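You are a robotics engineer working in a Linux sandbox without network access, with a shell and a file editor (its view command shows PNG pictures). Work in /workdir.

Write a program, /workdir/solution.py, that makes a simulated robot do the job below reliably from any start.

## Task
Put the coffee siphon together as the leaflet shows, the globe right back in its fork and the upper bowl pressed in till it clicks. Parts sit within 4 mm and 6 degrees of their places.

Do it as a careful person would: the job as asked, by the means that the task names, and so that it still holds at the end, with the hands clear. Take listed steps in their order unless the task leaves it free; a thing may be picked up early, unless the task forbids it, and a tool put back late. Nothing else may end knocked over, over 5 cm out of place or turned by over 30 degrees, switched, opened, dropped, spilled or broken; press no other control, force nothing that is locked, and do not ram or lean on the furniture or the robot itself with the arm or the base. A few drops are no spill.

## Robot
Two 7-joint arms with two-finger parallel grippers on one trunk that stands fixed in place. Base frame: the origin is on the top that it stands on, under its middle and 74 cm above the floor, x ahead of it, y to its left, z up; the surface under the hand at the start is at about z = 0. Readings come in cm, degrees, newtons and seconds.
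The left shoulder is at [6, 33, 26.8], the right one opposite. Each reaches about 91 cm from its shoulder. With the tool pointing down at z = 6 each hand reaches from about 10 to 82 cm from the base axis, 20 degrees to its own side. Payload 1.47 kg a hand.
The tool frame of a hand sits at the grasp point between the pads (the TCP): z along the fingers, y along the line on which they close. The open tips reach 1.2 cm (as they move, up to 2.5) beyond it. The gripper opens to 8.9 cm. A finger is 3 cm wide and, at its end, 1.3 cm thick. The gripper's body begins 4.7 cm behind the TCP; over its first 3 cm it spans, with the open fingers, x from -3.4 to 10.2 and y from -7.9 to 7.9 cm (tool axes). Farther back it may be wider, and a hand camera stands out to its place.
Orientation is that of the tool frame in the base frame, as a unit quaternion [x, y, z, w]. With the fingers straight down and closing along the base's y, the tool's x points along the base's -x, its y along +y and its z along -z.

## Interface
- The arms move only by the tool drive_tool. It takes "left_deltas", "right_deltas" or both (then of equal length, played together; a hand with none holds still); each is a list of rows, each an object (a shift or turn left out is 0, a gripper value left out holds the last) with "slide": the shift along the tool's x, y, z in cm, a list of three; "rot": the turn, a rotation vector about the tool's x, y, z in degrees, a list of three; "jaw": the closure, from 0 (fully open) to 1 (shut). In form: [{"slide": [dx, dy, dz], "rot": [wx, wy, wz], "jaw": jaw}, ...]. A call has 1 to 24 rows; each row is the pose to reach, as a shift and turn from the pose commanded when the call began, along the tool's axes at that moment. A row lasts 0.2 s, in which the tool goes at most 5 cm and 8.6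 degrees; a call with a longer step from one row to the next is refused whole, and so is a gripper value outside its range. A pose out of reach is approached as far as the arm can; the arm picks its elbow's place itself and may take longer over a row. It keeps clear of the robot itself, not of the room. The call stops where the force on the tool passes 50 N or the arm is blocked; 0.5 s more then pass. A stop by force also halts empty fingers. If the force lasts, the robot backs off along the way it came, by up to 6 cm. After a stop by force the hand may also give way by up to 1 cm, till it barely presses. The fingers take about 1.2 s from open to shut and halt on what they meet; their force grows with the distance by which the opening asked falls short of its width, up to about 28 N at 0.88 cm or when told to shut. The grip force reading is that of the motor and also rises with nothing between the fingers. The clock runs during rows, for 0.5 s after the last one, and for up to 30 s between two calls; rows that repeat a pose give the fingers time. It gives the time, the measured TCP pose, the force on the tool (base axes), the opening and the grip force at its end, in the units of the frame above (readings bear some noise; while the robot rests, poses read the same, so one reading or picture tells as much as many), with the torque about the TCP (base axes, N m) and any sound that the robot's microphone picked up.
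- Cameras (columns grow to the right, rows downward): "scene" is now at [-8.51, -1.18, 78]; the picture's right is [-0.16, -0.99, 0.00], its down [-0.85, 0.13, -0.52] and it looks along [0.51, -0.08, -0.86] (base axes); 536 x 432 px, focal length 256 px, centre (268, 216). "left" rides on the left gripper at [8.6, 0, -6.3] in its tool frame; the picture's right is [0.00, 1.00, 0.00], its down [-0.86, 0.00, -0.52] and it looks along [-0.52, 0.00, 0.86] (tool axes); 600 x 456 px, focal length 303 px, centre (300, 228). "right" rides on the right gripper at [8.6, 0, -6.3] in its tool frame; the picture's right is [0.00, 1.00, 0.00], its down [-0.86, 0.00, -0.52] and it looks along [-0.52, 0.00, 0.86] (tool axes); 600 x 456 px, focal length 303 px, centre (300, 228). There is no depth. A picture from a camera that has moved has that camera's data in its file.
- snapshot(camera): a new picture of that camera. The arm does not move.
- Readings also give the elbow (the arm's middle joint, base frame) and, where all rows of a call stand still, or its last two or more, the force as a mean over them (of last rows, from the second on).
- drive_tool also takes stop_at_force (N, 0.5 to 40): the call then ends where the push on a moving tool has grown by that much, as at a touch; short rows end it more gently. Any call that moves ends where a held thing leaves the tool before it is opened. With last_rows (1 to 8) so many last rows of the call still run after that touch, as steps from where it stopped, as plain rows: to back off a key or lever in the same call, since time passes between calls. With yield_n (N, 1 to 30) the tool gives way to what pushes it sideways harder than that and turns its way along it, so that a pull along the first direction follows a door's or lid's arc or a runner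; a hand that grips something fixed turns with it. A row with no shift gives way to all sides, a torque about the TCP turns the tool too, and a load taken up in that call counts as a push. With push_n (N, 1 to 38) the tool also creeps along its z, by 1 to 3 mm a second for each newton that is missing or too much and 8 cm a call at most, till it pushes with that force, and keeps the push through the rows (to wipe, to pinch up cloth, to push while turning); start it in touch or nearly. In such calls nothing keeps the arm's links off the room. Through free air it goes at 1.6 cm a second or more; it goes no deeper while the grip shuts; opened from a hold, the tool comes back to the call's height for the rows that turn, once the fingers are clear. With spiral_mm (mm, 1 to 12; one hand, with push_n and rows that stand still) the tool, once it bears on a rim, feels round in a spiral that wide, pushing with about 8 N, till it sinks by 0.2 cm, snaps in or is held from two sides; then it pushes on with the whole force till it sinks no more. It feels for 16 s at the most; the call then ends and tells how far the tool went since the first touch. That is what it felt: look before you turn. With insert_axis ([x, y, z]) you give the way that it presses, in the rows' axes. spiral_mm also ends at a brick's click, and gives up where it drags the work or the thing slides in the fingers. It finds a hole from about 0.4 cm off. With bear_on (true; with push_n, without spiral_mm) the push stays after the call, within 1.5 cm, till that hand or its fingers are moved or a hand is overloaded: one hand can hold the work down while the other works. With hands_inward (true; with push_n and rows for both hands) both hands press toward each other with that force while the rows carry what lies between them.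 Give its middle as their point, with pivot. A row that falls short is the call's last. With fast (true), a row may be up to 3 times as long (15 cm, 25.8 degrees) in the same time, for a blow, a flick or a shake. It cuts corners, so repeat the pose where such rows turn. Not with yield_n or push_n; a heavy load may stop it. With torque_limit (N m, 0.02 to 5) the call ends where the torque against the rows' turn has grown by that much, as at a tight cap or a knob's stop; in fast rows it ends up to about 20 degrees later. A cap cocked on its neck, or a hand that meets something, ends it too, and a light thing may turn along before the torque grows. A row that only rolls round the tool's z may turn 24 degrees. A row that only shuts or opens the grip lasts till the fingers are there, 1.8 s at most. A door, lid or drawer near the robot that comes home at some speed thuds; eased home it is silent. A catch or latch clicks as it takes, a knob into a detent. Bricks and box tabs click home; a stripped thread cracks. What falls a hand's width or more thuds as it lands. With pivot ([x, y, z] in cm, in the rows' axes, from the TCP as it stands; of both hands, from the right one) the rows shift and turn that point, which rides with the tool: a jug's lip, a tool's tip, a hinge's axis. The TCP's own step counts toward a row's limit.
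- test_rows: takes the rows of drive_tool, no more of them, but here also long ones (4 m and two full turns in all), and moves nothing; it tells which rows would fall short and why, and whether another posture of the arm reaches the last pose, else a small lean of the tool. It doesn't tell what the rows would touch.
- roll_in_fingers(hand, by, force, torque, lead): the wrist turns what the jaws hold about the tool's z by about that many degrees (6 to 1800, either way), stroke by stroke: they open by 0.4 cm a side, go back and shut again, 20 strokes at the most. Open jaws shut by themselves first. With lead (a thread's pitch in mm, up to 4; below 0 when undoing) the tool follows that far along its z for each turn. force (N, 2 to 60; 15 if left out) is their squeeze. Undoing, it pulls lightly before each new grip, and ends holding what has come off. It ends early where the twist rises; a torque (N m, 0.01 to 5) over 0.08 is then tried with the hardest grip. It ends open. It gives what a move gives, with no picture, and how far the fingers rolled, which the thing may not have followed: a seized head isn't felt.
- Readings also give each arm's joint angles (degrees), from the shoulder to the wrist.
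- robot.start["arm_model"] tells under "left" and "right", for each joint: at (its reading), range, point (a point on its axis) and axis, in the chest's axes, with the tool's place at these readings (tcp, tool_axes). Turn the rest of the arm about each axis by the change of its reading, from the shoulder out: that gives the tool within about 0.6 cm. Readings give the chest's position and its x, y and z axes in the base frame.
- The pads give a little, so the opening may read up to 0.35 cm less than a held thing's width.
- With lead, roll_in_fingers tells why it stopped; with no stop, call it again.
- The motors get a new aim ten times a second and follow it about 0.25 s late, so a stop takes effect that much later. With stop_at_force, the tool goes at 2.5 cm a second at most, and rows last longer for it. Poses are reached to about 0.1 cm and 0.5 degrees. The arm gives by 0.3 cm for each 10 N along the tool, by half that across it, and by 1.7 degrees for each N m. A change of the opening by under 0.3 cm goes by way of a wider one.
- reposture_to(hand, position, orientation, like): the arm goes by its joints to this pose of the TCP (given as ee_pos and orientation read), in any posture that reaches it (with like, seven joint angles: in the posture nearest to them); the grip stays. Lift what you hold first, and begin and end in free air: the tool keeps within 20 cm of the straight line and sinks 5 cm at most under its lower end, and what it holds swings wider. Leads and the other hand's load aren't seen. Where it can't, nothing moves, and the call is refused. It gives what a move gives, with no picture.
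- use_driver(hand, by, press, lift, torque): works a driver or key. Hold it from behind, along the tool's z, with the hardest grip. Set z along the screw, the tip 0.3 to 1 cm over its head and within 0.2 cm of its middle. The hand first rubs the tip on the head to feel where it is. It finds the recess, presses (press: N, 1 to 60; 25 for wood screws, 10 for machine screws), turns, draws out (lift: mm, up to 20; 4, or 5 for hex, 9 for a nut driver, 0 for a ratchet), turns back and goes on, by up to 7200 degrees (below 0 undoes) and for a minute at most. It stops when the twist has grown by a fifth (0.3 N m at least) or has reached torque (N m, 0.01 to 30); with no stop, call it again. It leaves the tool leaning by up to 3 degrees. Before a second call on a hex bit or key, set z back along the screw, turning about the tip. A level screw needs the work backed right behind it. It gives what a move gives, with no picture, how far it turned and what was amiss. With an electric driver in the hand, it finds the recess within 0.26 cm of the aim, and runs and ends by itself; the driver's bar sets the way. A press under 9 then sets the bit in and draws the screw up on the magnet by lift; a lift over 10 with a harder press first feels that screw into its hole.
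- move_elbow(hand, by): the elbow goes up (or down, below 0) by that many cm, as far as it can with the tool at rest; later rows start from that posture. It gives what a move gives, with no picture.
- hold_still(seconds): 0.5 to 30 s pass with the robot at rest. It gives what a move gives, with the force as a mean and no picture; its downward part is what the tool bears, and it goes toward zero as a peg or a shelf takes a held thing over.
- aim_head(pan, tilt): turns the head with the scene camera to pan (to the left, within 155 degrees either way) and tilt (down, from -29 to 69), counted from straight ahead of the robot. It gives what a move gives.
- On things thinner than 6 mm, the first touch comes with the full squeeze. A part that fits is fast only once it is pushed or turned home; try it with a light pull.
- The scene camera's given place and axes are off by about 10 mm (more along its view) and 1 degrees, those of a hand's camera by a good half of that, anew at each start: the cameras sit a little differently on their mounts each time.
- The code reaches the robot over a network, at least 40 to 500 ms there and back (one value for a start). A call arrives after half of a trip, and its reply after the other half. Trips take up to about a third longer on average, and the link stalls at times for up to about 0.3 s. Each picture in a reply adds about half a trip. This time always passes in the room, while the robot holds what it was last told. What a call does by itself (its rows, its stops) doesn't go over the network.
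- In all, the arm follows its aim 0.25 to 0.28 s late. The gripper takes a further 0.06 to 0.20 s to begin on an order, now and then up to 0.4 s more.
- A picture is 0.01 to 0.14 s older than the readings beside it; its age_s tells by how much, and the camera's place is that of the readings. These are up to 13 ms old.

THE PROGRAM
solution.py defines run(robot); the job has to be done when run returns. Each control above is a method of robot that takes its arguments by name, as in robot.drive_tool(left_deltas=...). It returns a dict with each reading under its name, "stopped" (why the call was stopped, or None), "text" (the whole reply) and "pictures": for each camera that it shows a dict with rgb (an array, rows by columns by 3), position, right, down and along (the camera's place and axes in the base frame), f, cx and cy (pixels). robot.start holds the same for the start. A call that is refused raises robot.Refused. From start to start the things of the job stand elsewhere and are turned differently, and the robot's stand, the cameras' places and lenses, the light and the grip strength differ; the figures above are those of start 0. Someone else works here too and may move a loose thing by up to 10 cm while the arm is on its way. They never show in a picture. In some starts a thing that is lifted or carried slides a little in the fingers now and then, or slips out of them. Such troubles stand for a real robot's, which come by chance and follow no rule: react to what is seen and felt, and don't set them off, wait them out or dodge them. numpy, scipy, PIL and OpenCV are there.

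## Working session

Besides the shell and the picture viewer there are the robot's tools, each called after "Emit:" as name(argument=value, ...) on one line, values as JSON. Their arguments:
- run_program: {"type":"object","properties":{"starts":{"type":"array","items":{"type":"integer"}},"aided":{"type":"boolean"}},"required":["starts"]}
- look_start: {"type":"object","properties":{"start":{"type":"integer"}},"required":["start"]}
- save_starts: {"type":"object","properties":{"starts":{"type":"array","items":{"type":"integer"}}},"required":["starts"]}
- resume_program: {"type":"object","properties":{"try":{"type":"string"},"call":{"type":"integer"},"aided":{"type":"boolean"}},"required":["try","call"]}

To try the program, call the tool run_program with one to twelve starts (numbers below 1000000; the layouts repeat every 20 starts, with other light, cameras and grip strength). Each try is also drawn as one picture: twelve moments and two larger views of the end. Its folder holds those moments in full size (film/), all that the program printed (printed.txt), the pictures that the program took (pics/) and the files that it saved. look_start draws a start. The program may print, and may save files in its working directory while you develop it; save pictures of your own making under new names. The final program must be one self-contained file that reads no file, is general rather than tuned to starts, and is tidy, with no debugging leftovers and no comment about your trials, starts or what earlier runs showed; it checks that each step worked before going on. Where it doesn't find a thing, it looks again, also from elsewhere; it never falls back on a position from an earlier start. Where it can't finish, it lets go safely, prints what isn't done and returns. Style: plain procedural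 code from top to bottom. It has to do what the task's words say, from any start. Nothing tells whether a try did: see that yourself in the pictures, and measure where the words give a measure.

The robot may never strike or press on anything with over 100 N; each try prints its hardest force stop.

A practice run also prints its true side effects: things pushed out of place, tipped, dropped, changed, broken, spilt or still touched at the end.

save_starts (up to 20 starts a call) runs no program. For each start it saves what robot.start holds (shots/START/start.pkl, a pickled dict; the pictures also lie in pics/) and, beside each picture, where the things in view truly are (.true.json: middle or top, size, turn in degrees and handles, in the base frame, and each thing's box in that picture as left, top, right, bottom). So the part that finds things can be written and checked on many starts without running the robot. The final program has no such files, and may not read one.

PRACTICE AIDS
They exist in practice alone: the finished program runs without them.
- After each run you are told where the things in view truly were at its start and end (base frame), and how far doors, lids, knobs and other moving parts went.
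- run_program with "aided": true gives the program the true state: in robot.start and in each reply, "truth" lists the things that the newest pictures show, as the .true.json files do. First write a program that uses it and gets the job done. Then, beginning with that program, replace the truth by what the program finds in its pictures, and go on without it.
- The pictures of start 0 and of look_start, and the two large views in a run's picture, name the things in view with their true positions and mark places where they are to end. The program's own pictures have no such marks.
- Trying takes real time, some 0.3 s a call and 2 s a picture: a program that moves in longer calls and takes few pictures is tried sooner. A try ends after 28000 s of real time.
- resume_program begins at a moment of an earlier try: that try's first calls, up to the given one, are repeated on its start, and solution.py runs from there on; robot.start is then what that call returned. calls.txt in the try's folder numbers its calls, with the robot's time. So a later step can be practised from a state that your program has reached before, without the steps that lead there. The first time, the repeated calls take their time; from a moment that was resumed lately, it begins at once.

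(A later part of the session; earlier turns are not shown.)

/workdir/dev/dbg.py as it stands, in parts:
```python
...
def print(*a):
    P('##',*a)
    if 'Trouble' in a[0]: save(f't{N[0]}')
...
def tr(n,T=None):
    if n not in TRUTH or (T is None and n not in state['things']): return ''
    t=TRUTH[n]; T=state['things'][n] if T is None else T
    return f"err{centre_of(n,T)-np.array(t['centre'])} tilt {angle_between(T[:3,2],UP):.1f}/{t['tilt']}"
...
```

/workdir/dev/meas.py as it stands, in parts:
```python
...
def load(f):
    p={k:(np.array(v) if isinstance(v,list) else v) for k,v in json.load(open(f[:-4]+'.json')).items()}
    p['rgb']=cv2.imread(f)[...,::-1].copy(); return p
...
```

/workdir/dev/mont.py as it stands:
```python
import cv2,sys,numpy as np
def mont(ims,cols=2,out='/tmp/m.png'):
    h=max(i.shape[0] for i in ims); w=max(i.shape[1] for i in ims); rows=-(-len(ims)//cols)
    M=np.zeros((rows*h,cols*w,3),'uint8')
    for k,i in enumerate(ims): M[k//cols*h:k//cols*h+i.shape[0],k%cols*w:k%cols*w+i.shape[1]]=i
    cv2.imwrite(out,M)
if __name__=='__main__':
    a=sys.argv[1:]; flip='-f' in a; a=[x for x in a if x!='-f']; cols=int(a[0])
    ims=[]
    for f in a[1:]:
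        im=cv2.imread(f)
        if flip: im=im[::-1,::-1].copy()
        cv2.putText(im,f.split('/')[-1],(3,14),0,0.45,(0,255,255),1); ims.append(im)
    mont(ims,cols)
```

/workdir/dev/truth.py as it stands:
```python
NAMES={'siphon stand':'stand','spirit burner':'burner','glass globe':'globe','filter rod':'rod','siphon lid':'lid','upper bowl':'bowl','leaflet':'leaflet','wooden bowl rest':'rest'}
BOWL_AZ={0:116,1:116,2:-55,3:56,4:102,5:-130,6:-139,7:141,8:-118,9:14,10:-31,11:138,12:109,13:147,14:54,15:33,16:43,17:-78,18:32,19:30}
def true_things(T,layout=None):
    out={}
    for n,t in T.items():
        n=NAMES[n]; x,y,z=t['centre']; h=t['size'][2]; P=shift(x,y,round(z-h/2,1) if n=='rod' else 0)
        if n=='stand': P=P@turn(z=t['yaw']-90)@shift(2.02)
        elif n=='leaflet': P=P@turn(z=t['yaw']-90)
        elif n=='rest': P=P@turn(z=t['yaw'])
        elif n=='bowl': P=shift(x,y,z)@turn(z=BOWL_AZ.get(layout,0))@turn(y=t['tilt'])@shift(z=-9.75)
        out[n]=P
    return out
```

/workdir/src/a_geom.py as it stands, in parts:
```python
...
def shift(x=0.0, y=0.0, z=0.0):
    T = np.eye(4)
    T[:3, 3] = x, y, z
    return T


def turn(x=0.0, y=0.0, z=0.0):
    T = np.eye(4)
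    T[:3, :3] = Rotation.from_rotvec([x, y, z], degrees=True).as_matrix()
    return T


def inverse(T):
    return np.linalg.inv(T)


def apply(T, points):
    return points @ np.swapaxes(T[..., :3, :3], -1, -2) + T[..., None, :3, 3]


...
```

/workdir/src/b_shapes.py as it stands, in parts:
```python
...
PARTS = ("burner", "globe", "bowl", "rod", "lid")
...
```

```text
[360 t575 p65]   recognise lid True 1 lid:0.77/102
[360 t575 p65] survey ['burner', 'globe', 'bowl', 'rod'] burner[  8.2 -12.6   3.8]@0 globe[  8.6 -12.6  12.6]@1 rod[  8.7 -12.6  20.7]@1 bowl[  8.6 -12.6  18.5]@1 stand[  6.2 -12.6   8.9]@0 rest[ 26.7 -27.2   5.2]@0 leaflet[48.9 14.1 13.3]@0 lid[8.  8.8 1.5]@0 real 836
[360 t575 p65] INSTALL lid real 836
[360 t575 p65]  take lid right cost 9.0 tilt 20 w 4.4
[366 t591 p66]   confirm lid:0.86/78 [0.1  0.08 0.  ] err[ 0.21 -0.01 -0.05] tilt 0.0/0
[369 t594 p67]   confirm lid:0.79/77 [ 0.02 -0.01  0.  ] err[ 0.24 -0.02 -0.05] tilt 0.0/0
[372 t602 p67]   lifted w1.84 g21.2 F[0.1, 1.0, -0.3] M[0.04, -0.06, -0.06] z12.53
[375 t607 p67]   brought 0.0 0 w1.84 g21.2 F[-1.1, 0.4, -0.8] M[-0.01, 0.0, -0.01] z38.16
[390 t629 p69] REFUSED left [  20.  -42.    0.  137. -117.  -47.  -28.] [  52.  -68.  -47.  142. -137.  -33.  -53.] sink 0.0 dev 2.9 self 6.1 [26.54  3.38 45.47] [32.39 21.18 49.99]  it found no way there; nothing moved
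[391 t630 p69] REFUSED left [  34.  -54.  -23.  140. -126.  -41.  -42.] [  52.  -68.  -47.  142. -137.  -33.  -53.] sink 0.0 dev 1.1 self 13.7 [28.57 12.97 50.68] [32.39 21.18 49.99]  it found no way there; nothing moved
[394 t637 p69] POSTURE off left [ 62. -77. -67. 169.  75.  24.  77.] [  84.  -95.  -93.  148. -158.  -18.  -78.]
[398 t645 p70]   measure True 3 lid:0.37/174 bowl:0.53/321 slid [ 0.06 -0.02  0.01 -0.08] host [ 0.04  0.02 -0.13] err[ 0.08 -0.01 -0.  ] tilt 0.5/0
[407 t655 p72]   measure True 2 lid:0.74/109 bowl:0.53/210 slid [ 0.   -0.   -0.01  0.03] host [ 0.07 -0.04 -0.01] err[ 0.08 -0.01 -0.  ] tilt 0.6/1
[412 t661 p72]     drive_tool right w1.84 g21.0 F[0.6, 0.3, -0.4] M[0.03, 0.01, -0.03] z32.03 stopped in row 9 (right hand): the force on the tool changed by as much as was asked; the  []
[413 t663 p72]   insert True w1.84 g20.9 F[-0.9, -0.9, -0.1] M[-0.01, -0.02, 0.02] z32.03 off [0.01 0.07 0.04 0.21 0.34]
[419 t670 p74]   in_place lid True 2 lid:0.80/153 [0.01 0.12 0.02] 0.8 err[ 0.03 -0.07 -0.06] tilt 0.8/0
[421 t677 p74] POSTURE off left [ 41. -52. -39. 148.  77.  46. 105.] [  88.  -74.  -65.  124. -165.  -28.  -38.]
[422 t681 p74] POSTURE off left [ -6. -32. -34. 127. -73. -38. -27.] [  44.  -67.  -47.  126. -108.    7.  -22.]
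[425 t687 p74] ## The siphon is put together.
[425 t687 p74] real 974

start 48: the program ran to its end; ended at 788 s after 458 calls; force stops 0; side effects: none; picture: runs/020_start48/film.png
truly, at the start (base frame, cm): siphon stand middle [34.5, -13.4, 8.9], turned 15.0 degrees; spirit burner middle [60.8, -10.5, 2.3], turned -169.0 degrees; glass globe middle [48.7, -28.3, 5.6], turned 116.0 degrees; filter rod middle [16.9, 15.5, 12.1], turned 162.0 degrees; siphon lid middle [43.8, 10.1, 1.6], turned -56.0 degrees; upper bowl middle [22.0, 6.9, 2.7], turned -28.0 degrees; wooden bowl rest middle [21.2, 14.1, 5.2], turned 162.0 degrees; leaflet middle [38.9, -53.0, 13.3], turned 126.0 degrees
truly, at the end (base frame, cm): siphon stand middle [34.5, -13.4, 8.9], turned 15.0 degrees; spirit burner middle [35.1, -15.3, 3.7], turned -116.0 degrees; glass globe middle [34.9, -15.4, 12.5], turned 119.0 degrees; siphon lid middle [34.9, -15.5, 29.0], turned -53.0 degrees; upper bowl middle [34.9, -15.4, 18.4], turned -27.0 degrees; leaflet middle [38.9, -53.0, 13.3], turned 126.0 degrees
ft w5.96 g24.9 F[-1.5, -1.1, 1.1] M[-0.01, 0.07, -0.02] z23.83 None []
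[346 t607 p66]   insert True w5.96 g24.9 F[-1.5, -1.1, 1.1] M[-0.01, 0.07, -0.02] z23.83 off [ 0.11 -0.04 -0.02 -0.04 -0.16]
[352 t615 p68]   in_place bowl True 2 bowl:0.63/191 [ 0.06 -0.04  0.  ] 1.4 err[-0.02 -0.17 -0.05] tilt 1.4/0
[359 t629 p68] INSTALL rod real 804
[359 t629 p68]  take rod right cost 5.5 tilt -0 w 3.9
[364 t638 p69]   confirm rod:0.72/55 [ 0.05 -0.11  0.  ] err[-0.06 -0.03 -0.05] tilt 0.0/0
[367 t643 p70]   confirm rod:0.82/65 [-0.    0.01  0.  ] err[-0.06 -0.01 -0.05] tilt 0.0/0
[370 t652 p70]   lifted w1.22 g26.4 F[0.4, 0.3, -0.5] M[-0.02, 0.0, 0.01] z27.29
[372 t656 p70]   brought 0.0 330 w1.22 g27.1 F[0.4, 1.1, 0.7] M[0.03, -0.01, 0.0] z43.14
[386 t677 p73]   measure True 3 rod:0.61/227 bowl:0.58/298 slid [ 0.03  0.04 -0.09  0.26] host [ 0.06  0.21 -0.05] err[-0.02  0.12 -0.11] tilt 0.4/0
[395 t689 p75]   measure True 2 rod:0.67/146 bowl:0.53/207 slid [ 0.06 -0.01 -0.06 -0.16] host [-0.04 -0.   -0.03] err[-0.06  0.11 -0.2 ] tilt 0.7/1
[400 t698 p75]   insert True w1.22 g26.9 F[-0.4, 1.0, -0.4] M[0.0, 0.01, 0.02] z29.71 off [ 0.11 -0.03 -1.15 -0.16 -0.25]
[406 t706 p77]   in_place rod True 2 rod:0.59/115 [-0.1  -0.17 -0.19] 0.2 err[-0.05  0.14 -0.33] tilt 0.2/0
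[409 t713 p77] INSTALL lid real 912
[409 t713 p77]  take lid right cost 2.2 tilt -0 w 4.4
[414 t720 p78]   confirm lid:0.89/80 [-0.01  0.01  0.  ] err[-0.14 -0.03 -0.05] tilt 0.0/0
[417 t724 p79]   confirm lid:0.87/83 [0.01 0.01 0.  ] err[-0.13 -0.02 -0.05] tilt 0.0/0
[420 t733 p79]   lifted w1.87 g26.6 F[-0.3, 0.3, 0.0] M[0.03, 0.0, 0.01] z12.13
[421 t735 p79]   brought 0.0 0 w1.87 g26.8 F[0.4, -0.5, -1.0] M[-0.02, 0.0, 0.0] z37.46
[434 t755 p82]   measure True 3 lid:0.71/133 bowl:0.58/253 slid [-0.03 -0.01  0.11 -0.45] host [ 0.12 -0.2   0.08] err[-0.03  0.    0.01] tilt 0.1/0
[443 t764 p84]   measure True 2 lid:0.79/85 bowl:0.59/156 slid [-0.04 -0.    0.01 -0.06] host [ 0.01 -0.03  0.01] err[-0.02 -0.1   0.06] tilt 0.8/1
[448 t771 p84]     drive_tool right w1.87 g26.9 F[-0.3, 0.2, 0.2] M[0.01, 0.01, -0.01] z31.5 stopped in row 8 (right hand): the force on the tool changed by as much as was asked; the  []
[449 t773 p84]   insert True w1.87 g27.4 F[-0.6, 0.5, 0.2] M[-0.01, 0.02, -0.03] z31.51 off [ 0.07  0.01  0.13 -0.15  0.13]
[455 t781 p86]   in_place lid True 2 lid:0.87/155 [-0.02 -0.04  0.08] 0.6 err[-0.08 -0.02  0.02] tilt 0.6/0
[458 t788 p86] ## The siphon is put together.
[458 t788 p86] real 1001

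start 49: the program ran to its end; ended at 480 s after 287 calls; force stops 0; side effects: none; picture: runs/020_start49/film.png
truly, at the start (base frame, cm): siphon stand middle [39.2, -18.0, 8.9], turned -138.0 degrees; spirit burner middle [56.7, -7.4, 2.3], turned 84.0 degrees; glass globe middle [62.1, -22.5, 5.6], turned 45.0 degrees; filter rod middle [16.9, 3.3, 12.1], turned 147.0 degrees; siphon lid middle [47.8, 4.1, 1.6], turned -124.0 degrees; upper bowl middle [25.1, 5.4, 2.7], turned 104.0 degrees; wooden bowl rest middle [20.6, 0.8, 5.2], turned 147.0 degrees; leaflet middle [48.2, -58.9, 13.3], turned 121.0 degrees
truly, at the end (base frame, cm): siphon stand middle [39.2, -18.0, 8.9], turned -138.0 degrees; spirit burner middle [47.1, -7.4, 1.9], turned 129.0 degrees; glass globe middle [62.1, -22.5, 5.6], turned 45.0 degrees; filter rod middle [16.9, 3.3, 12.1], turned 147.0 degrees; siphon lid middle [47.8, 4.1, 1.6], turned -124.0 degrees; upper bowl middle [25.1, 5.4, 2.7], turned 104.0 degrees; leaflet middle [48.2, -58.9, 13.3], turned 121.0 degrees
 recognise bowl True 1 bowl:0.64/772
[185 t310 p39]   recognise lid True 1 lid:0.87/494
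[185 t310 p39]   recognise rod True 1 rod:0.66/504
[185 t310 p39]   recognise burner True 6 burner:0.44/495
[185 t310 p39] survey [] stand[ 39.2 -18.1   8.8]@0 rest[20.6  0.7  5.2]@0 leaflet[ 48.1 -59.2  13.3]@0 globe[ 62.1 -22.7   5.6]@0 bowl[25.1  5.4  2.7]@83 lid[47.8  4.   1.5]@0 rod[16.9  3.2 12. ]@0 burner[46.6 -7.6  3.4]@6 real 353
[185 t310 p39] INSTALL burner real 353
[185 t310 p39]  take burner left cost 7.3 tilt 42 w 7.5
[191 t326 p40]    confirm raised burner:0.33/93 lid:0.81/50
[191 t326 p40] ## Trouble: the burner is not where it was.
[234 t391 p49]   recognise stand True 1 stand:0.80/2184
[234 t391 p49]   recognise rest True 1 rest:0.76/1645
[234 t391 p49]   recognise leaflet True 1 leaflet:0.64/1655
[234 t391 p49]   recognise globe True 1 globe:0.78/469
[234 t391 p49]   recognise burner True 1 burner:0.52/379
[234 t391 p49]   recognise rod True 1 rod:0.64/247
[234 t391 p49]   recognise lid True 1 lid:0.88/250
[234 t391 p49]   recognise bowl True 1 bowl:0.63/397
[234 t391 p49] survey [] stand[ 39.2 -18.1   8.8]@0 rest[20.6  0.7  5.2]@0 leaflet[ 48.1 -59.2  13.3]@0 globe[ 62.1 -22.7   5.6]@0 burner[46.6 -7.7  3.4]@6 rod[16.9  3.2 12. ]@0 lid[47.8  4.   1.5]@0 bowl[25.1  5.4  2.6]@83 real 444
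[234 t391 p49] INSTALL burner real 444
[234 t391 p49]  take burner right cost 6.5 tilt 42 w 7.5
[239 t402 p50]    confirm raised burner:0.32/95 lid:0.78/36
[239 t402 p50] ## Trouble: the burner is not where it was.
[280 t462 p59]   recognise stand True 1 stand:0.80/2114
[280 t462 p59]   recognise rest True 1 rest:0.76/1630
[280 t462 p59]   recognise leaflet True 1 leaflet:0.67/1530
[280 t462 p59]   recognise globe True 1 globe:0.77/470
[280 t462 p59]   recognise burner True 1 burner:0.53/430
[280 t462 p59]   recognise rod True 1 rod:0.69/230
[280 t462 p59]   recognise lid True 1 lid:0.89/293
[280 t462 p59]   recognise bowl True 1 bowl:0.64/432
[280 t462 p59] survey [] stand[ 39.2 -18.1   8.8]@0 rest[20.6  0.7  5.2]@0 leaflet[ 48.  -59.2  13.3]@0 globe[ 62.1 -22.7   5.6]@0 burner[46.6 -7.7  3.4]@6 rod[16.8  3.2 12. ]@0 lid[47.8  4.   1.5]@0 bowl[25.1  5.4  2.7]@83 real 526
[280 t462 p59] INSTALL burner real 526
[280 t462 p59]  take burner right cost 6.8 tilt 42 w 7.5
[284 t471 p60]    confirm raised burner:0.32/94 lid:0.80/36
[284 t471 p60] ## Trouble: the burner is not where it was.
[287 t480 p60] ## Not in place: burner, globe, bowl, rod, lid.
[287 t480 p60] real 544

start 50: the program ran to its end; ended at 620 s after 406 calls; force stops 0; side effects: none; picture: runs/020_start50/film.png
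truly, at the start (base frame, cm): siphon stand middle [56.5, -8.7, 8.9], turned -136.0 degrees; spirit burner middle [42.1, 11.4, 2.3], turned 39.0 degrees; glass globe middle [47.2, -29.5, 5.6], turned -42.0 degrees; filter rod middle [23.9, -7.1, 12.1], turned 153.0 degrees; siphon lid middle [33.7, 2.7, 1.6], turned -75.0 degrees; upper bowl middle [44.8, -17.2, 2.5], turned 59.0 degrees; leaflet middle [40.5, -50.5, 13.3], turned 129.0 degrees; wooden bowl rest middle [27.9, -9.2, 5.2], turned 153.0 degrees
truly, at the end (base frame, cm): siphon stand middle [56.5, -8.7, 8.9], turned -136.0 degrees; spirit burner middle [55.1, -7.3, 3.7], turned 69.0 degrees; glass globe middle [54.9, -7.0, 12.5], turned -9.0 degrees; siphon lid middle [54.9, -7.0, 29.0], turned -105.0 degrees; upper bowl middle [54.9, -7.0, 18.4], turned 148.0 degrees; leaflet middle [40.5, -50.5, 13.3], turned 129.0 degrees
1.6] M[-0.12, 0.12, 0.01] z24.06 None []
[292 t451 p47]   insert True w5.88 g27.1 F[-2.2, -0.8, 1.6] M[-0.12, 0.12, 0.01] z24.06 off [-0.05  0.05  0.03  0.18  0.05]
[298 t458 p49]   in_place bowl True 2 bowl:0.54/206 [ 0.08 -0.03 -0.05] 0.4 err[-0.06 -0.07 -0.14] tilt 0.4/0
[301 t465 p49] INSTALL rod real 755
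[301 t465 p49]  take rod right cost 3.5 tilt -0 w 3.9
[306 t472 p50]   confirm rod:0.62/56 lid:0.86/73 [0.03 0.15 0.  ] err[-0.13  0.09 -0.05] tilt 0.0/0
[309 t475 p51]   confirm rod:0.66/66 lid:0.86/77 [ 0.02 -0.06  0.  ] err[-0.11  0.03 -0.05] tilt 0.0/0
[312 t483 p51]   lifted w1.24 g27.5 F[0.2, -0.1, 0.0] M[0.0, -0.01, 0.01] z27.36
[314 t488 p51]   brought 0.0 345 w1.24 g28.4 F[0.7, -0.1, -0.1] M[0.0, -0.02, -0.02] z43.18
[331 t512 p54]   measure True 3 rod:0.63/226 bowl:0.50/298 slid [ 0.09 -0.02 -0.08 -0.56] host [-0.08  0.2  -0.02] err[-0.07  0.07 -0.09] tilt 0.6/0
[340 t522 p56]   measure True 2 rod:0.62/150 bowl:0.48/212 slid [ 0.03  0.02 -0.04  0.26] host [-0.    0.03  0.  ] err[-0.05 -0.04 -0.15] tilt 0.1/0
[345 t530 p56]   insert True w1.24 g28.0 F[-1.2, 0.1, -0.1] M[0.02, 0.02, -0.01] z29.82 off [-0.08  0.12 -1.08  0.38 -0.1 ]
[351 t538 p58]   in_place rod True 2 rod:0.62/116 [-0.06 -0.14 -0.17] 0.2 err[-0.02 -0.05 -0.28] tilt 0.2/0
[355 t546 p58] INSTALL lid real 867
[355 t546 p58]  take lid right cost 2.8 tilt -0 w 4.4
[362 t557 p59]   confirm lid:0.91/79 [-0.04 -0.12  0.  ] err[-0.11  0.04 -0.05] tilt 0.0/0
[365 t561 p60]   confirm lid:0.89/82 [ 0.03 -0.01  0.  ] err[-0.08  0.03 -0.05] tilt 0.0/0
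[368 t569 p60]   lifted w1.89 g27.9 F[0.2, 0.1, -0.1] M[-0.04, -0.04, -0.02] z12.29
[370 t573 p60]   brought 0.0 330 w1.89 g28.2 F[-0.4, -0.5, -0.3] M[0.05, 0.02, 0.0] z37.53
[384 t593 p63]   measure True 3 lid:0.73/139 bowl:0.50/298 slid [ 0.03  0.02  0.04 -0.06] host [ 0.03 -0.1  -0.01] err[-0.1   0.07  0.01] tilt 0.5/0
[390 t598 p65]   measure True 2 lid:0.78/87 bowl:0.49/195 slid [ 0.   -0.01  0.02 -0.06] host [-0.04  0.03 -0.01] err[-0.14  0.08  0.02] tilt 0.5/0
[395 t604 p65]     drive_tool right w1.89 g28.0 F[0.6, -0.4, 0.1] M[0.0, 0.01, 0.0] z31.56 stopped in row 8 (right hand): the force on the tool changed by as much as was asked; the  []
[396 t606 p65]   insert True w1.89 g28.6 F[0.4, 0.1, -0.4] M[-0.02, -0.02, -0.03] z31.56 off [ 0.03 -0.09  0.13  0.24 -0.15]
[402 t614 p67]   in_place lid True 2 lid:0.85/155 [0.05 0.06 0.1 ] 0.4 err[-0.11  0.11 -0.04] tilt 0.4/0
[406 t620 p67] ## The siphon is put together.
[406 t620 p67] real 955

start 51: the program ran to its end; ended at 507 s after 344 calls; force stops 0; side effects: none; picture: runs/020_start51/film.png
truly, at the start (base frame, cm): siphon stand middle [42.1, 8.8, 8.9], turned 26.0 degrees; spirit burner middle [64.4, -16.5, 2.3], turned -27.0 degrees; glass globe middle [48.7, -15.8, 5.6], turned 1.0 degrees; filter rod middle [25.4, 2.0, 12.1], turned 142.0 degrees; siphon lid middle [60.9, -7.1, 1.6], turned -104.0 degrees; upper bowl middle [20.8, -6.9, 2.5], turned -132.0 degrees; wooden bowl rest middle [28.9, -0.8, 5.2], turned 142.0 degrees
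truly, at the end (base frame, cm): siphon stand middle [42.1, 8.8, 8.9], turned 26.0 degrees; spirit burner middle [43.0, 6.9, 3.7], turned 14.0 degrees; glass globe middle [43.0, 6.8, 12.5], turned 27.0 degrees; siphon lid middle [43.1, 6.8, 29.0], turned -79.0 degrees; upper bowl middle [43.0, 6.8, 18.4], turned 161.0 degrees; leaflet middle [41.3, -56.1, 13.3], turned 149.0 degrees
l:0.71/200 [-0.04 -0.2  -0.01] 1.2 err[ 0.03 -0.19 -0.05] tilt 1.2/0
[217 t326 p39] INSTALL rod real 516
[217 t326 p39]  take rod left cost 1.9 tilt -0 w 3.9
[222 t334 p40]   confirm rod:0.61/56 [0.08 0.03 0.  ] err[-0.05 -0.07 -0.05] tilt 0.0/0
[225 t338 p41]   confirm rod:0.68/66 [ 0.01  0.04 -0.  ] err[-0.03 -0.03 -0.05] tilt 0.0/0
[228 t346 p41]   lifted w1.22 g22.9 F[-0.1, -0.1, -0.2] M[-0.01, -0.01, 0.01] z27.38
[231 t351 p41]   brought 0.0 330 w1.22 g22.1 F[-0.1, -0.4, -0.8] M[0.0, 0.01, 0.01] z43.3
[246 t374 p44]   measure True 3 rod:0.53/233 bowl:0.60/292 slid [-0.06  0.05  0.1   0.04] host [-0.13 -0.2  -0.25] err[-0.   -0.03  0.13] tilt 0.1/0
[251 t383 p44]   brought 0.0 330 w1.22 g22.8 F[0.0, 0.1, -0.5] M[-0.04, -0.04, 0.0] z42.96
[270 t409 p47]   measure True 3 rod:0.52/232 bowl:0.59/269 slid [-0.04  0.01 -0.01 -0.01] host [-0.02 -0.09 -0.07] err[ 0.02 -0.09  0.11] tilt 0.6/1
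[279 t418 p49]   measure True 2 rod:0.57/145 bowl:0.58/193 slid [ 0.05 -0.   -0.02  0.03] host [ 0.02 -0.06  0.01] err[ 0.02 -0.02  0.07] tilt 1.1/1
[284 t426 p49]   insert True w1.22 g22.8 F[-0.2, 0.4, -0.1] M[0.08, 0.0, -0.01] z29.46 off [ 0.14 -0.01 -1.2  -0.1   0.03]
[290 t433 p51]   in_place rod True 2 rod:0.62/120 [-0.03 -0.04  0.03] 2.0 err[-0.06 -0.03 -0.32] tilt 2.0/0
[294 t441 p51] INSTALL lid real 678
[294 t441 p51]  take lid right cost 3.0 tilt -0 w 4.4
[299 t448 p52]   confirm lid:0.87/79 [-0.01 -0.04  0.  ] err[ 0.06 -0.04 -0.05] tilt 0.0/0
[302 t452 p53]   confirm lid:0.89/82 [ 0.06 -0.02  0.  ] err[ 0.12 -0.06 -0.05] tilt 0.0/0
[305 t460 p53]   lifted w1.89 g22.2 F[1.3, 0.5, 0.0] M[0.02, 0.01, -0.03] z12.04
[308 t465 p53]   brought 0.0 255 w1.89 g22.7 F[0.0, -0.1, -0.1] M[0.02, 0.03, 0.0] z37.21
[319 t477 p56]   measure True 3 lid:0.73/139 bowl:0.56/251 slid [-0.07 -0.02  0.1  -0.29] host [0.02 0.03 0.21] err[ 0.09 -0.07  0.1 ] tilt 1.3/1
[328 t484 p58]   measure True 2 lid:0.78/89 bowl:0.57/183 slid [-0.02 -0.02  0.01  0.01] host [0.02 0.02 0.01] err[ 0.02 -0.01  0.12] tilt 0.8/1
[333 t490 p58]     drive_tool right w1.89 g22.7 F[-0.3, -0.4, 0.9] M[0.02, 0.03, 0.0] z31.58 stopped in row 9 (right hand): the force on the tool changed by as much as was asked; the  []
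[334 t492 p58]   insert True w1.89 g22.6 F[0.6, -0.3, -0.4] M[0.0, 0.01, -0.01] z31.58 off [-0.07  0.05  0.19  0.01 -0.03]
[340 t499 p60]   in_place lid True 2 lid:0.82/155 [0.07 0.01 0.2 ] 0.6 err[-0.    0.01  0.08] tilt 0.6/0
[344 t507 p60] ## The siphon is put together.
[344 t507 p60] real 764

start 52: the program ran to its end; ended at 520 s after 288 calls; force stops 0; side effects: none; picture: runs/020_start52/film.png
truly, at the start (base frame, cm): siphon stand middle [33.4, -21.8, 8.9], turned -149.0 degrees; spirit burner middle [47.1, -6.5, 2.3], turned 84.0 degrees; glass globe middle [55.0, -21.1, 5.6], turned 36.0 degrees; filter rod middle [16.1, 3.9, 12.1], turned 134.0 degrees; siphon lid middle [21.9, 15.2, 1.6], turned -50.0 degrees; upper bowl middle [46.3, 6.2, 2.5], turned -161.0 degrees; leaflet middle [34.8, -53.9, 13.3], turned 140.0 degrees; wooden bowl rest middle [19.2, 0.6, 5.2], turned 134.0 degrees
truly, at the end (base frame, cm): siphon stand middle [33.4, -21.8, 8.9], turned -149.0 degrees; spirit burner middle [32.4, -20.0, 3.7], turned 56.0 degrees; glass globe middle [32.3, -20.0, 12.5], turned 50.0 degrees; siphon lid middle [32.3, -19.9, 29.0], turned -94.0 degrees; upper bowl middle [32.3, -20.0, 18.4], turned -91.0 degrees; leaflet middle [34.8, -53.9, 13.3], turned 140.0 degrees
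rr[ 0.02 -0.08 -0.14] tilt 0.2/0
[192 t346 p36] POSTURE off left [ -91.    3.    6.   87.   37.  127. -133.] [-103.    4.   19.   87.   37.  126. -132.]
[194 t350 p36] INSTALL rod real 517
[194 t350 p36]  take rod right cost 2.4 tilt -0 w 3.9
[199 t358 p37]   confirm rod:0.65/55 lid:0.87/59 [ 0.1  -0.13 -0.  ] err[-0.02 -0.03 -0.05] tilt 0.0/0
[202 t362 p38]   confirm rod:0.69/63 lid:0.87/64 [-0.03  0.03 -0.  ] err[-0.05 -0.   -0.05] tilt 0.0/0
[205 t372 p38]   lifted w1.28 g23.9 F[0.2, -0.8, 0.4] M[-0.01, -0.02, -0.02] z27.31
[208 t378 p38]   brought 0.0 135 w1.28 g23.2 F[-0.3, 0.5, 0.4] M[-0.03, 0.0, 0.0] z43.17
[212 t384 p39] POSTURE off left [ -57.   -3.   29.  108.   62.   99. -115.] [ -42.   -2.   15.  108.   61.   99. -115.]
[221 t400 p41]   measure True 3 rod:0.49/227 bowl:0.57/296 slid [-0.13 -0.    0.06  0.5 ] host [0.11 0.19 0.02] err[-0.04  0.03  0.05] tilt 0.6/0
[228 t410 p43]   measure True 2 rod:0.54/148 bowl:0.52/199 slid [ 0.   -0.02 -0.04 -0.04] host [ 0.01 -0.02  0.02] err[-0.1   0.01 -0.02] tilt 0.5/1
[230 t417 p43]   insert True w1.28 g23.8 F[-0.9, 0.1, -1.1] M[-0.03, 0.02, 0.0] z29.82 off [ 0.04 -0.08 -1.14  0.09 -0.13]
[236 t426 p45]   in_place rod True 2 rod:0.63/125 [-0.2   0.18  0.06] 0.5 err[-0.11  0.02  0.  ] tilt 0.5/0
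[239 t435 p45] INSTALL lid real 625
[239 t435 p45]  take lid right cost 2.2 tilt -0 w 4.4
[244 t444 p46]   confirm lid:0.88/80 [ 0.04 -0.05  0.  ] err[-0.08 -0.04 -0.05] tilt 0.0/0
[247 t448 p47]   confirm lid:0.84/81 [-0.02  0.02  0.  ] err[-0.09 -0.01 -0.05] tilt 0.0/0
[250 t458 p47]   lifted w1.89 g24.2 F[0.3, 0.1, 0.2] M[0.0, -0.01, -0.04] z12.14
[251 t460 p47]   brought 0.0 180 w1.89 g23.9 F[-0.9, -0.5, 0.0] M[0.04, -0.01, 0.02] z37.49
[264 t483 p50]   measure True 3 lid:0.74/141 bowl:0.55/273 slid [-0.05 -0.05  0.05  0.29] host [-0.12  0.04 -0.02] err[ 0.   -0.03  0.  ] tilt 0.1/0
[273 t493 p52]   measure True 2 lid:0.79/83 bowl:0.55/176 slid [ 0.02 -0.01 -0.02 -0.07] host [ 0.01 -0.02 -0.01] err[-0.07  0.07  0.  ] tilt 0.1/0
[278 t501 p52]     drive_tool right w1.89 g23.8 F[0.2, -0.4, -0.6] M[-0.02, 0.01, 0.01] z31.49 stopped in row 9 (right hand): the force on the tool changed by as much as was asked; the  []
[279 t503 p52]   insert True w1.89 g23.9 F[0.0, -0.8, 0.2] M[-0.01, 0.02, -0.02] z31.5 off [-0.08  0.03  0.08  0.14 -0.48]
[285 t512 p54]   in_place lid True 2 lid:0.82/157 [-0.06  0.06  0.06] 0.9 err[-0.07 -0.   -0.03] tilt 0.9/0
[288 t520 p54] ## The siphon is put together.
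[288 t520 p54] real 731

start 53: the program ran to its end; ended at 539 s after 356 calls; force stops 0; side effects: none; picture: runs/020_start53/film.png
truly, at the start (base frame, cm): siphon stand middle [37.7, -13.2, 8.9], turned -28.0 degrees; spirit burner middle [57.2, -15.9, 2.3], turned -83.0 degrees; glass globe middle [43.2, -32.7, 5.6], turned -65.0 degrees; filter rod middle [17.5, -0.7, 12.1], turned 135.0 degrees; siphon lid middle [49.5, -1.1, 1.6], turned 70.0 degrees; upper bowl middle [26.1, 5.0, 2.5], turned -123.0 degrees; wooden bowl rest middle [20.7, -3.9, 5.2], turned 135.0 degrees; leaflet middle [30.1, -58.0, 13.3], turned 136.0 degrees
truly, at the end (base frame, cm): siphon stand middle [37.7, -13.2, 8.9], turned -28.0 degrees; spirit burner middle [36.9, -14.9, 3.7], turned -20.0 degrees; glass globe middle [36.7, -15.1, 12.5], turned -67.0 degrees; siphon lid middle [36.8, -15.1, 29.0], turned 56.0 degrees; upper bowl middle [36.7, -15.1, 18.4], turned 83.0 degrees; leaflet middle [30.1, -58.0, 13.3], turned 136.0 degrees
0.  ] err[-0.01 -0.09 -0.05] tilt 0.0/0
[264 t402 p50]   lifted w1.28 g25.0 F[-0.1, -0.9, -0.1] M[-0.02, 0.0, 0.02] z27.23
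[266 t406 p50]   brought 0.0 75 w1.28 g25.3 F[-0.1, 0.1, 0.1] M[0.0, -0.01, -0.01] z43.35
[272 t417 p51] POSTURE off right [-46. -58. -14. 137. -33.  19.   6.] [-26. -63. -22. 134. -61.  32.  25.]
[273 t420 p51] POSTURE off right [ 38. -69.   7. 146.  76. -67. -93.] [-19. -85. -15. 149. -94.  -0.  79.]
[275 t427 p51] POSTURE off right [  12.  -76.  -41.  166. -147.  -40.   97.] [  24.  -84.  -37.  163. -164.  -35.  122.]
[282 t434 p53]   measure True 3 rod:0.61/230 bowl:0.61/301 slid [ 0.06 -0.05 -0.09 -0.07] host [-0.18 -0.07 -0.15] err[-0.05 -0.03 -0.07] tilt 0.4/0
[291 t443 p55]   measure True 2 rod:0.48/150 bowl:0.57/202 slid [ 0.05 -0.01 -0.02  0.1 ] host [ 0.01 -0.04 -0.01] err[-0.11 -0.05 -0.06] tilt 0.8/1
[296 t451 p55]   insert True w1.28 g25.0 F[0.4, 0.0, -0.3] M[0.0, -0.02, -0.01] z29.64 off [-0.05  0.06 -1.12  0.32  0.19]
[302 t458 p57]   in_place rod True 2 rod:0.65/117 [ 0.05 -0.11 -0.07] 2.4 err[-0.07 -0.27 -0.31] tilt 2.4/0
[308 t471 p57] INSTALL lid real 675
[308 t471 p57]  take lid left cost 2.6 tilt -0 w 4.4
[313 t478 p58]   confirm lid:0.81/80 [-0.01  0.02  0.  ] err[ 0.02 -0.09 -0.05] tilt 0.0/0
[316 t481 p59]   confirm lid:0.84/82 [0.   0.01 0.  ] err[ 0.02 -0.07 -0.05] tilt 0.0/0
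[319 t489 p59]   lifted w1.89 g25.7 F[-0.4, -1.3, -0.7] M[0.0, 0.01, 0.0] z12.19
[321 t493 p59] POSTURE off left [ 53.  33.  13.  33.  -8. 114.  47.] [ 55.  42.  14.  15. -11. 122.  47.]
[322 t494 p59]   brought 0.0 105 w1.89 g25.0 F[-0.6, -0.3, 0.0] M[-0.02, 0.0, -0.04] z37.24
[335 t512 p62]   measure True 3 lid:0.69/142 bowl:0.60/256 slid [-0.   -0.04 -0.13  0.57] host [-0.05 -0.03  0.  ] err[-0.1  -0.04 -0.09] tilt 0.8/1
[341 t517 p64]   measure True 2 lid:0.68/88 bowl:0.57/178 slid [ 0.02 -0.    0.02 -0.  ] host [ 0.01 -0.   -0.  ] err[-0.06 -0.05 -0.13] tilt 0.6/1
[346 t523 p64]     drive_tool left w1.89 g25.0 F[-0.2, -0.8, -0.4] M[0.0, 0.01, 0.01] z31.47 stopped in row 9 (left hand): the force on the tool changed by as much as was asked; the c []
[347 t525 p64]   insert True w1.89 g25.2 F[-0.2, 0.2, -0.1] M[0.0, 0.0, -0.02] z31.48 off [ 0.09 -0.08  0.1   0.18 -0.23]
[353 t532 p66]   in_place lid True 2 lid:0.80/154 [ 0.12 -0.05  0.12] 0.8 err[-0.02 -0.06 -0.13] tilt 0.8/0
[355 t536 p66] POSTURE off left [12. -3. -4. 83. -6. 96. 61.] [-3. -3. 11. 84. -6. 96. 60.]
[356 t539 p66] ## The siphon is put together.
[356 t539 p66] real 768

start 54: the program ran to its end; ended at 560 s after 358 calls; force stops 0; side effects: none; picture: runs/020_start54/film.png
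truly, at the start (base frame, cm): siphon stand middle [38.2, -11.3, 8.9], turned 135.0 degrees; spirit burner middle [54.3, -28.7, 2.3], turned 43.0 degrees; glass globe middle [39.0, -29.6, 5.6], turned 142.0 degrees; filter rod middle [24.3, 15.4, 12.1], turned 143.0 degrees; siphon lid middle [47.9, 3.8, 1.6], turned 123.0 degrees; upper bowl middle [34.6, 4.1, 2.5], turned 144.0 degrees; wooden bowl rest middle [28.0, 12.7, 5.2], turned 143.0 degrees; leaflet middle [34.5, -54.6, 13.3], turned 138.0 degrees
truly, at the end (base frame, cm): siphon stand middle [38.2, -11.3, 8.9], turned 135.0 degrees; spirit burner middle [39.5, -9.9, 3.7], turned 57.0 degrees; glass globe middle [39.6, -9.9, 12.5], turned 171.0 degrees; siphon lid middle [39.6, -10.0, 29.0], turned 108.0 degrees; upper bowl middle [39.6, -9.9, 18.4], turned -174.0 degrees; leaflet middle [34.5, -54.6, 13.3], turned 138.0 degrees
 take rod right cost 2.5 tilt -0 w 3.9
[258 t412 p44]   confirm rod:0.66/58 [ 0.02 -0.13 -0.  ] err[-0.06 -0.03 -0.05] tilt 0.0/0
[261 t415 p45]   confirm rod:0.79/68 [0.06 0.   0.  ] err[-0.01 -0.03 -0.05] tilt 0.0/0
[264 t423 p45]   lifted w1.31 g27.7 F[0.2, -0.1, -1.1] M[-0.01, -0.02, 0.01] z27.35
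[266 t426 p45]   brought 0.0 135 w1.31 g28.4 F[-0.6, -0.3, -0.7] M[-0.04, -0.01, 0.01] z43.36
[275 t440 p47] POSTURE off left [  77.  -43.  -57.  106. -144.   -6.   39.] [  85.  -57.  -58.  115. -111.    7.   -6.]
[276 t442 p47] POSTURE off left [ 105.  -77.  -81.  125. -151.  -30.   17.] [ 108.  -84.  -74.  124. -171.  -28.   37.]
[279 t446 p48]   measure True 3 rod:0.54/235 bowl:0.56/256 slid [-0.11 -0.07  0.07  0.76] host [ 0.11  0.05 -0.05] err[-0.03 -0.    0.02] tilt 0.8/0
[288 t455 p50]   measure True 2 rod:0.54/151 bowl:0.53/188 slid [ 0.01  0.   -0.05  0.01] host [-0.03  0.02 -0.  ] err[-0.06  0.05 -0.02] tilt 0.3/1
[293 t463 p50]   insert True w1.31 g27.5 F[-0.7, 0.2, -0.2] M[-0.02, 0.0, -0.02] z29.91 off [-0.02 -0.1  -1.05 -0.17 -0.06]
[299 t470 p52]   in_place rod True 2 rod:0.56/113 [ 0.11 -0.01  0.11] 0.6 err[-0.02  0.09  0.04] tilt 0.6/0
[304 t481 p52] INSTALL lid real 714
[304 t481 p52]  take lid left cost 2.3 tilt -0 w 4.4
[309 t489 p53]   confirm lid:0.85/80 [-0.42 -0.07  0.  ] err[-0.09  0.09 -0.05] tilt 0.0/0
[312 t493 p54]   confirm lid:0.70/82 [ 0.03 -0.    0.  ] err[-0.06  0.08 -0.05] tilt 0.0/0
[315 t501 p54]   lifted w1.87 g27.6 F[0.0, 0.7, -0.5] M[0.02, -0.02, 0.0] z12.11
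[319 t508 p54]   brought 0.0 315 w1.87 g27.8 F[-0.3, 1.2, 0.2] M[0.03, -0.02, 0.02] z37.47
[333 t525 p57]   measure True 3 lid:0.38/147 bowl:0.48/255 slid [ 0.09 -0.05 -0.05 -0.8 ] host [ 0.02 -0.09 -0.09] err[-0.16  0.1  -0.07] tilt 1.1/0
[342 t534 p59]   measure True 2 lid:0.64/92 bowl:0.48/190 slid [ 0.01 -0.02  0.    0.04] host [-0.01 -0.    0.01] err[-0.08  0.13 -0.01] tilt 0.4/1
[347 t540 p59]     drive_tool left w1.87 g28.0 F[1.4, 0.9, 0.5] M[-0.03, -0.01, -0.02] z31.51 stopped in row 8 (left hand): the force on the tool changed by as much as was asked; the c []
[348 t542 p59]   insert True w1.87 g27.8 F[-0.3, -0.6, 1.0] M[0.03, 0.0, 0.0] z31.51 off [-0.    0.06  0.08  0.21 -0.11]
[354 t549 p61]   in_place lid True 2 lid:0.75/154 [-0.01 -0.02  0.08] 1.3 err[-0.1   0.07 -0.07] tilt 1.3/0
[356 t555 p61] POSTURE off right [ 39. -86.   5. 161. -19.  72. -24.] [  8. -92.  16. 161.  10.  70. -52.]
[358 t560 p61] ## The siphon is put together.
[358 t560 p61] real 815

start 55: the program ran to its end; ended at 585 s after 383 calls; force stops 0; side effects: none; picture: runs/020_start55/film.png
truly, at the start (base frame, cm): siphon stand middle [37.8, -18.3, 8.9], turned -43.0 degrees; spirit burner middle [48.2, -6.1, 2.3], turned -35.0 degrees; glass globe middle [57.6, -25.4, 5.6], turned 170.0 degrees; filter rod middle [15.9, 1.4, 12.1], turned 131.0 degrees; siphon lid middle [36.4, 10.9, 1.6], turned -97.0 degrees; upper bowl middle [13.9, -7.9, 2.8], turned 123.0 degrees; leaflet middle [36.5, -52.8, 13.3], turned 132.0 degrees; wooden bowl rest middle [18.9, -2.0, 5.2], turned 131.0 degrees
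truly, at the end (base frame, cm): siphon stand middle [37.8, -18.3, 8.9], turned -43.0 degrees; spirit burner middle [36.4, -19.8, 3.7], turned -26.0 degrees; glass globe middle [36.3, -19.8, 12.5], turned 169.0 degrees; siphon lid middle [36.3, -19.7, 29.0], turned -140.0 degrees; upper bowl middle [36.3, -19.8, 18.4], turned -147.0 degrees; leaflet middle [36.5, -52.8, 13.3], turned 132.0 degrees
9 F[-2.8, 2.2, -0.4] M[0.08, 0.17, 0.01] z23.77 off [-0.12  0.02 -0.1   0.21  0.26]
[278 t432 p48]   in_place bowl True 2 bowl:0.65/204 [ 0.08 -0.04 -0.04] 0.6 err[ 0.18 -0.01 -0.11] tilt 0.6/0
[283 t441 p48] INSTALL rod real 644
[283 t441 p48]  take rod right cost 2.0 tilt -0 w 3.9
[288 t449 p49]   confirm rod:0.62/56 [ 0.04 -0.06  0.  ] err[ 0.06 -0.08 -0.05] tilt 0.0/0
[291 t452 p50]   confirm rod:0.68/65 [ 0.01  0.05 -0.  ] err[ 0.07 -0.02 -0.05] tilt 0.0/0
[294 t461 p50]   lifted w1.31 g28.0 F[-0.3, 0.6, -0.7] M[-0.02, -0.02, -0.01] z27.2
[296 t464 p50]   brought 0.0 15 w1.31 g27.6 F[-0.2, 0.5, 0.5] M[-0.01, 0.01, -0.01] z43.3
[310 t484 p53]   measure True 3 rod:0.63/234 bowl:0.54/302 slid [ 0.    0.07 -0.    0.26] host [ 0.02 -0.   -0.  ] err[ 0.05  0.06 -0.  ] tilt 0.4/0
[319 t493 p55]   measure True 2 rod:0.60/149 bowl:0.50/214 slid [ 0.01 -0.    0.04 -0.09] host [-0.02 -0.    0.01] err[ 0.04 -0.02 -0.01] tilt 0.5/0
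[324 t501 p55]   insert True w1.31 g27.5 F[0.4, -0.5, -0.7] M[0.01, 0.0, 0.03] z29.86 off [ 0.05 -0.09 -1.07 -0.27 -0.  ]
[330 t508 p57]   in_place rod True 2 rod:0.63/118 [-0.27 -0.02  0.01] 0.3 err[-0.02  0.02 -0.07] tilt 0.3/0
[334 t517 p57] INSTALL lid real 750
[334 t517 p57]  take lid right cost 2.2 tilt -0 w 4.4
[339 t524 p58]   confirm lid:0.88/79 [ 0.03 -0.01  0.  ] err[ 0.01  0.01 -0.05] tilt 0.0/0
[342 t527 p59]   confirm lid:0.88/83 [-0.03  0.02  0.  ] err[-0.02  0.03 -0.05] tilt 0.0/0
[345 t535 p59]   lifted w1.87 g28.0 F[-0.1, 0.0, -0.8] M[0.01, -0.01, 0.01] z12.11
[346 t538 p59]   brought 0.0 60 w1.87 g28.0 F[0.5, -0.6, -0.4] M[0.01, -0.03, 0.0] z37.54
[351 t546 p60] POSTURE off left [ 24.  -2. -20. 116. -64.  -5.  30.] [ 39.  -2. -34. 116. -64.  -4.  30.]
[360 t559 p62]   measure True 3 lid:0.76/136 bowl:0.50/284 slid [-0.01  0.04  0.09  0.05] host [ 0.03  0.04 -0.  ] err[0.05 0.03 0.04] tilt 0.5/1
[368 t565 p64]   measure True 2 lid:0.78/87 bowl:0.51/178 slid [-0.02 -0.01 -0.01 -0.07] host [ 0.02 -0.05 -0.01] err[0.03 0.   0.09] tilt 0.7/1
[370 t568 p64]     drive_tool right w1.87 g28.4 F[-0.8, 0.4, 0.3] M[-0.03, 0.06, -0.01] z31.59 stopped in row 7 (right hand): the force on the tool changed by as much as was asked; the  []
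[371 t570 p64]   insert True w1.87 g27.7 F[0.6, 0.3, -0.2] M[-0.02, -0.01, 0.0] z31.59 off [-0.01  0.01  0.17  0.17 -0.07]
[377 t578 p66]   in_place lid True 2 lid:0.85/154 [-0.01  0.05  0.12] 0.3 err[ 0.04 -0.01  0.04] tilt 0.3/0
[381 t585 p66] ## The siphon is put together.
[381 t585 p66] real 839
```

```bash
cd /workdir && cat > dev/ev.py <<'EOF'
# truth offsets over time from log.pkl
exec(open('/workdir/dev/load.py').read())
def offs(tr):
    if 'stand' not in tr: return ''
    s=tr['stand']; F=shift(*s['centre'][:2])@turn(z=s['yaw']-90)@shift(2.0); out=f"st{s['centre'][:2]}{s['yaw']:.0f} "
    for n,z in zip(PARTS,(3.7,12.5,18.4,20.6,29.0)):
        if n in tr:
            d=apply(inverse(F),np.array([tr[n]['centre']]))[0]-[0,0,z]
            if np.linalg.norm(d)<3: out+=f"{n}({d[0]:+.2f},{d[1]:+.2f},{d[2]:+.1f},{tr[n]['tilt']}) "
    return out
if __name__=='__main__':
  for d in sys.argv[2:]:
    L=pickle.load(open(d+'/log.pkl','rb')); last=None
    for k,l in enumerate(L):
        o=offs(l['truth'])
        if sys.argv[1]=='all' and o!=last: print(k,l['held'] and l['held'][1],o)
        last=o
    print(d[-12:],o)
EOF
python3 dev/ev.py end runs/020_*; python3 dev/ev.py all runs/020_start47 runs/020_start50 | cut -c1-150;  grep -h "##" runs/020_*/printed.txt | sed 's/.*##//' | sort | uniq -c
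```

```text
/020_start45 st[36.1, -18.5]134 burner(-0.02,-0.11,+0.0,0) globe(-0.02,+0.03,+0.0,0) bowl(-0.02,+0.03,+0.0,0) rod(+0.05,+0.11,+0.0,0) lid(-0.09,+0.10,+0.0,0) 
/020_start46 st[22.3, -10.8]43 burner(-0.02,+0.07,+0.0,0) globe(+0.12,+0.07,+0.0,0) bowl(+0.12,+0.07,+0.0,0) rod(+0.19,+0.15,+0.0,0) lid(+0.05,+0.14,+0.0,0) 
/020_start47 st[6.2, -12.5]88 burner(-0.00,+0.07,+0.0,0) globe(+0.40,+0.08,+0.0,0) bowl(+0.40,+0.08,+0.0,0) rod(+0.40,+0.08,+0.0,0) lid(+0.49,+0.19,+0.0,0) 
/020_start48 st[34.5, -13.4]15 burner(-0.01,+0.09,+0.0,0) globe(+0.04,-0.13,+0.0,0) bowl(+0.04,-0.13,+0.0,0) rod(+0.13,-0.16,+0.0,0) lid(+0.13,-0.16,+0.0,0) 
/020_start49 st[39.2, -18.0]-138 
/020_start50 st[56.5, -8.7]-136 burner(-0.02,+0.03,+0.0,0) globe(+0.33,-0.03,+0.0,0) bowl(+0.33,-0.03,+0.0,0) rod(+0.40,+0.04,+0.0,0) lid(+0.33,-0.03,+0.0,0) 
/020_start51 st[42.1, 8.8]26 burner(+0.10,-0.02,+0.0,0) globe(+0.19,-0.07,+0.0,0) bowl(+0.19,-0.07,+0.0,0) rod(+0.15,-0.16,+0.0,0) lid(+0.24,+0.02,+0.0,0) 
/020_start52 st[33.4, -21.8]-149 burner(+0.06,-0.07,+0.0,0) globe(+0.11,+0.02,+0.0,0) bowl(+0.11,+0.02,+0.0,0) rod(+0.20,-0.04,+0.0,0) lid(+0.20,-0.04,+0.0,0) 
/020_start53 st[37.7, -13.2]-28 burner(-0.12,+0.09,+0.0,0) globe(+0.15,+0.01,+0.0,0) bowl(+0.15,+0.01,+0.0,0) rod(+0.15,+0.01,+0.0,0) lid(+0.10,+0.10,+0.0,0) 
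/020_start54 st[38.2, -11.3]135 burner(-0.09,+0.07,+0.0,0) globe(-0.02,+0.00,+0.0,0) bowl(-0.02,+0.00,+0.0,0) rod(-0.02,+0.00,+0.0,0) lid(-0.09,-0.07,+0.0,0) 
/020_start55 st[37.8, -18.3]-43 burner(+0.05,-0.00,+0.0,0) globe(+0.12,-0.07,+0.0,0) bowl(+0.12,-0.07,+0.0,0) rod(+0.12,-0.07,+0.0,0) lid(+0.05,-0.14,+0.0,0) 
/020_start63 st[35.9, -24.0]-144 burner(-0.06,-0.05,-0.0,0) globe(-0.00,+0.03,-0.0,0) bowl(-0.00,+0.03,-0.0,0) rod(-0.06,-0.05,-0.0,0) lid(-0.00,+0.03,-0.0,0) 
0 None st[6.2, -12.5]88 
14 burner st[6.2, -12.5]88 burner(+0.30,+0.08,+1.1,7) 
16 None st[6.2, -12.5]88 burner(-0.00,+0.07,+0.0,0) 
23 globe st[6.2, -12.5]88 burner(-0.00,+0.07,+0.0,0) globe(-0.10,-0.03,+0.3,1) 
25 None st[6.2, -12.5]88 burner(-0.00,+0.07,+0.0,0) globe(+0.10,-0.03,+0.0,0) 
45 bowl st[6.2, -12.5]88 burner(-0.00,+0.07,+0.0,0) globe(+0.10,-0.03,+0.0,0) bowl(+0.01,-0.13,+2.4,0) 
47 None st[6.2, -12.5]88 burner(-0.00,+0.07,+0.0,0) globe(+0.20,-0.02,+0.0,0) bowl(+0.20,-0.02,+0.0,0) 
56 None st[6.2, -12.5]88 burner(-0.00,+0.07,+0.0,0) globe(+0.40,-0.02,+0.0,0) bowl(+0.40,-0.02,+0.0,0) rod(+0.30,-0.02,+0.0,0) 
70 lid st[6.2, -12.5]88 burner(-0.00,+0.07,+0.0,0) globe(+0.40,-0.02,+0.0,0) bowl(+0.40,-0.02,+0.0,0) rod(+0.30,-0.02,+0.0,0) lid(+0.41,-0.12,+1.1,1) 
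72 None st[6.2, -12.5]88 burner(-0.00,+0.07,+0.0,0) globe(+0.40,+0.08,+0.0,0) bowl(+0.40,+0.08,+0.0,0) rod(+0.40,+0.08,+0.0,0) lid(+0.49,+0.19,+0.0,0)
/020_start47 st[6.2, -12.5]88 burner(-0.00,+0.07,+0.0,0) globe(+0.40,+0.08,+0.0,0) bowl(+0.40,+0.08,+0.0,0) rod(+0.40,+0.08,+0.0,0) lid(+0.49,+0.19,+0
0 None st[56.5, -8.7]-136 
17 burner st[56.5, -8.7]-136 burner(-0.16,+0.03,+1.1,7) 
19 None st[56.5, -8.7]-136 burner(-0.02,+0.03,+0.0,0) 
26 globe st[56.5, -8.7]-136 burner(-0.02,+0.03,+0.0,0) globe(-0.02,+0.03,+0.4,0) 
28 None st[56.5, -8.7]-136 burner(-0.02,+0.03,+0.0,0) globe(+0.19,-0.03,+0.0,0) 
35 bowl st[56.5, -8.7]-136 burner(-0.02,+0.03,+0.0,0) globe(+0.19,-0.03,+0.0,0) bowl(+0.26,-0.10,+2.5,0) 
37 bowl st[56.5, -8.7]-136 burner(-0.02,+0.03,+0.0,0) globe(+0.19,-0.03,+0.0,0) 
40 bowl st[56.5, -8.7]-136 burner(-0.02,+0.03,+0.0,0) globe(+0.19,-0.03,+0.0,0) bowl(+0.20,-0.32,+2.5,0) 
42 bowl st[56.5, -8.7]-136 burner(-0.02,+0.03,+0.0,0) globe(+0.19,-0.03,+0.0,0) 
45 bowl st[56.5, -8.7]-136 burner(-0.02,+0.03,+0.0,0) globe(+0.19,-0.03,+0.0,0) bowl(+0.26,-0.10,+2.5,0) 
47 None st[56.5, -8.7]-136 burner(-0.02,+0.03,+0.0,0) globe(+0.26,-0.10,+0.0,0) bowl(+0.26,-0.10,+0.0,0) 
56 None st[56.5, -8.7]-136 burner(-0.02,+0.03,+0.0,0) globe(+0.40,+0.04,+0.0,0) bowl(+0.40,+0.04,+0.0,0) rod(+0.40,+0.04,+0.0,0) 
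60 lid st[56.5, -8.7]-136 burner(-0.02,+0.03,+0.0,0) globe(+0.40,+0.04,+0.0,0) bowl(+0.40,+0.04,+0.0,0) rod(+0.40,+0.04,+0.0,0) lid(+0.20,-0.17,+2.9,0
63 lid st[56.5, -8.7]-136 burner(-0.02,+0.03,+0.0,0) globe(+0.40,+0.04,+0.0,0) bowl(+0.40,+0.04,+0.0,0) rod(+0.40,+0.04,+0.0,0) lid(+0.33,-0.03,+1.0,0
65 None st[56.5, -8.7]-136 burner(-0.02,+0.03,+0.0,0) globe(+0.33,-0.03,+0.0,0) bowl(+0.33,-0.03,+0.0,0) rod(+0.40,+0.04,+0.0,0) lid(+0.33,-0.03,+0.0,
/020_start50 st[56.5, -8.7]-136 burner(-0.02,+0.03,+0.0,0) globe(+0.33,-0.03,+0.0,0) bowl(+0.33,-0.03,+0.0,0) rod(+0.40,+0.04,+0.0,0) lid(+0.33,-0.03,
      1  Not in place: burner, globe, bowl, rod, lid.
     11  The siphon is put together.
      3  Trouble: reposture_to was refused: it found no way there; nothing moved.
      1  Trouble: the bowl is no longer in the fingers.
      1  Trouble: the bowl is not where it was.
      3  Trouble: the burner is no longer in the fingers.
      6  Trouble: the burner is not where it was.
```

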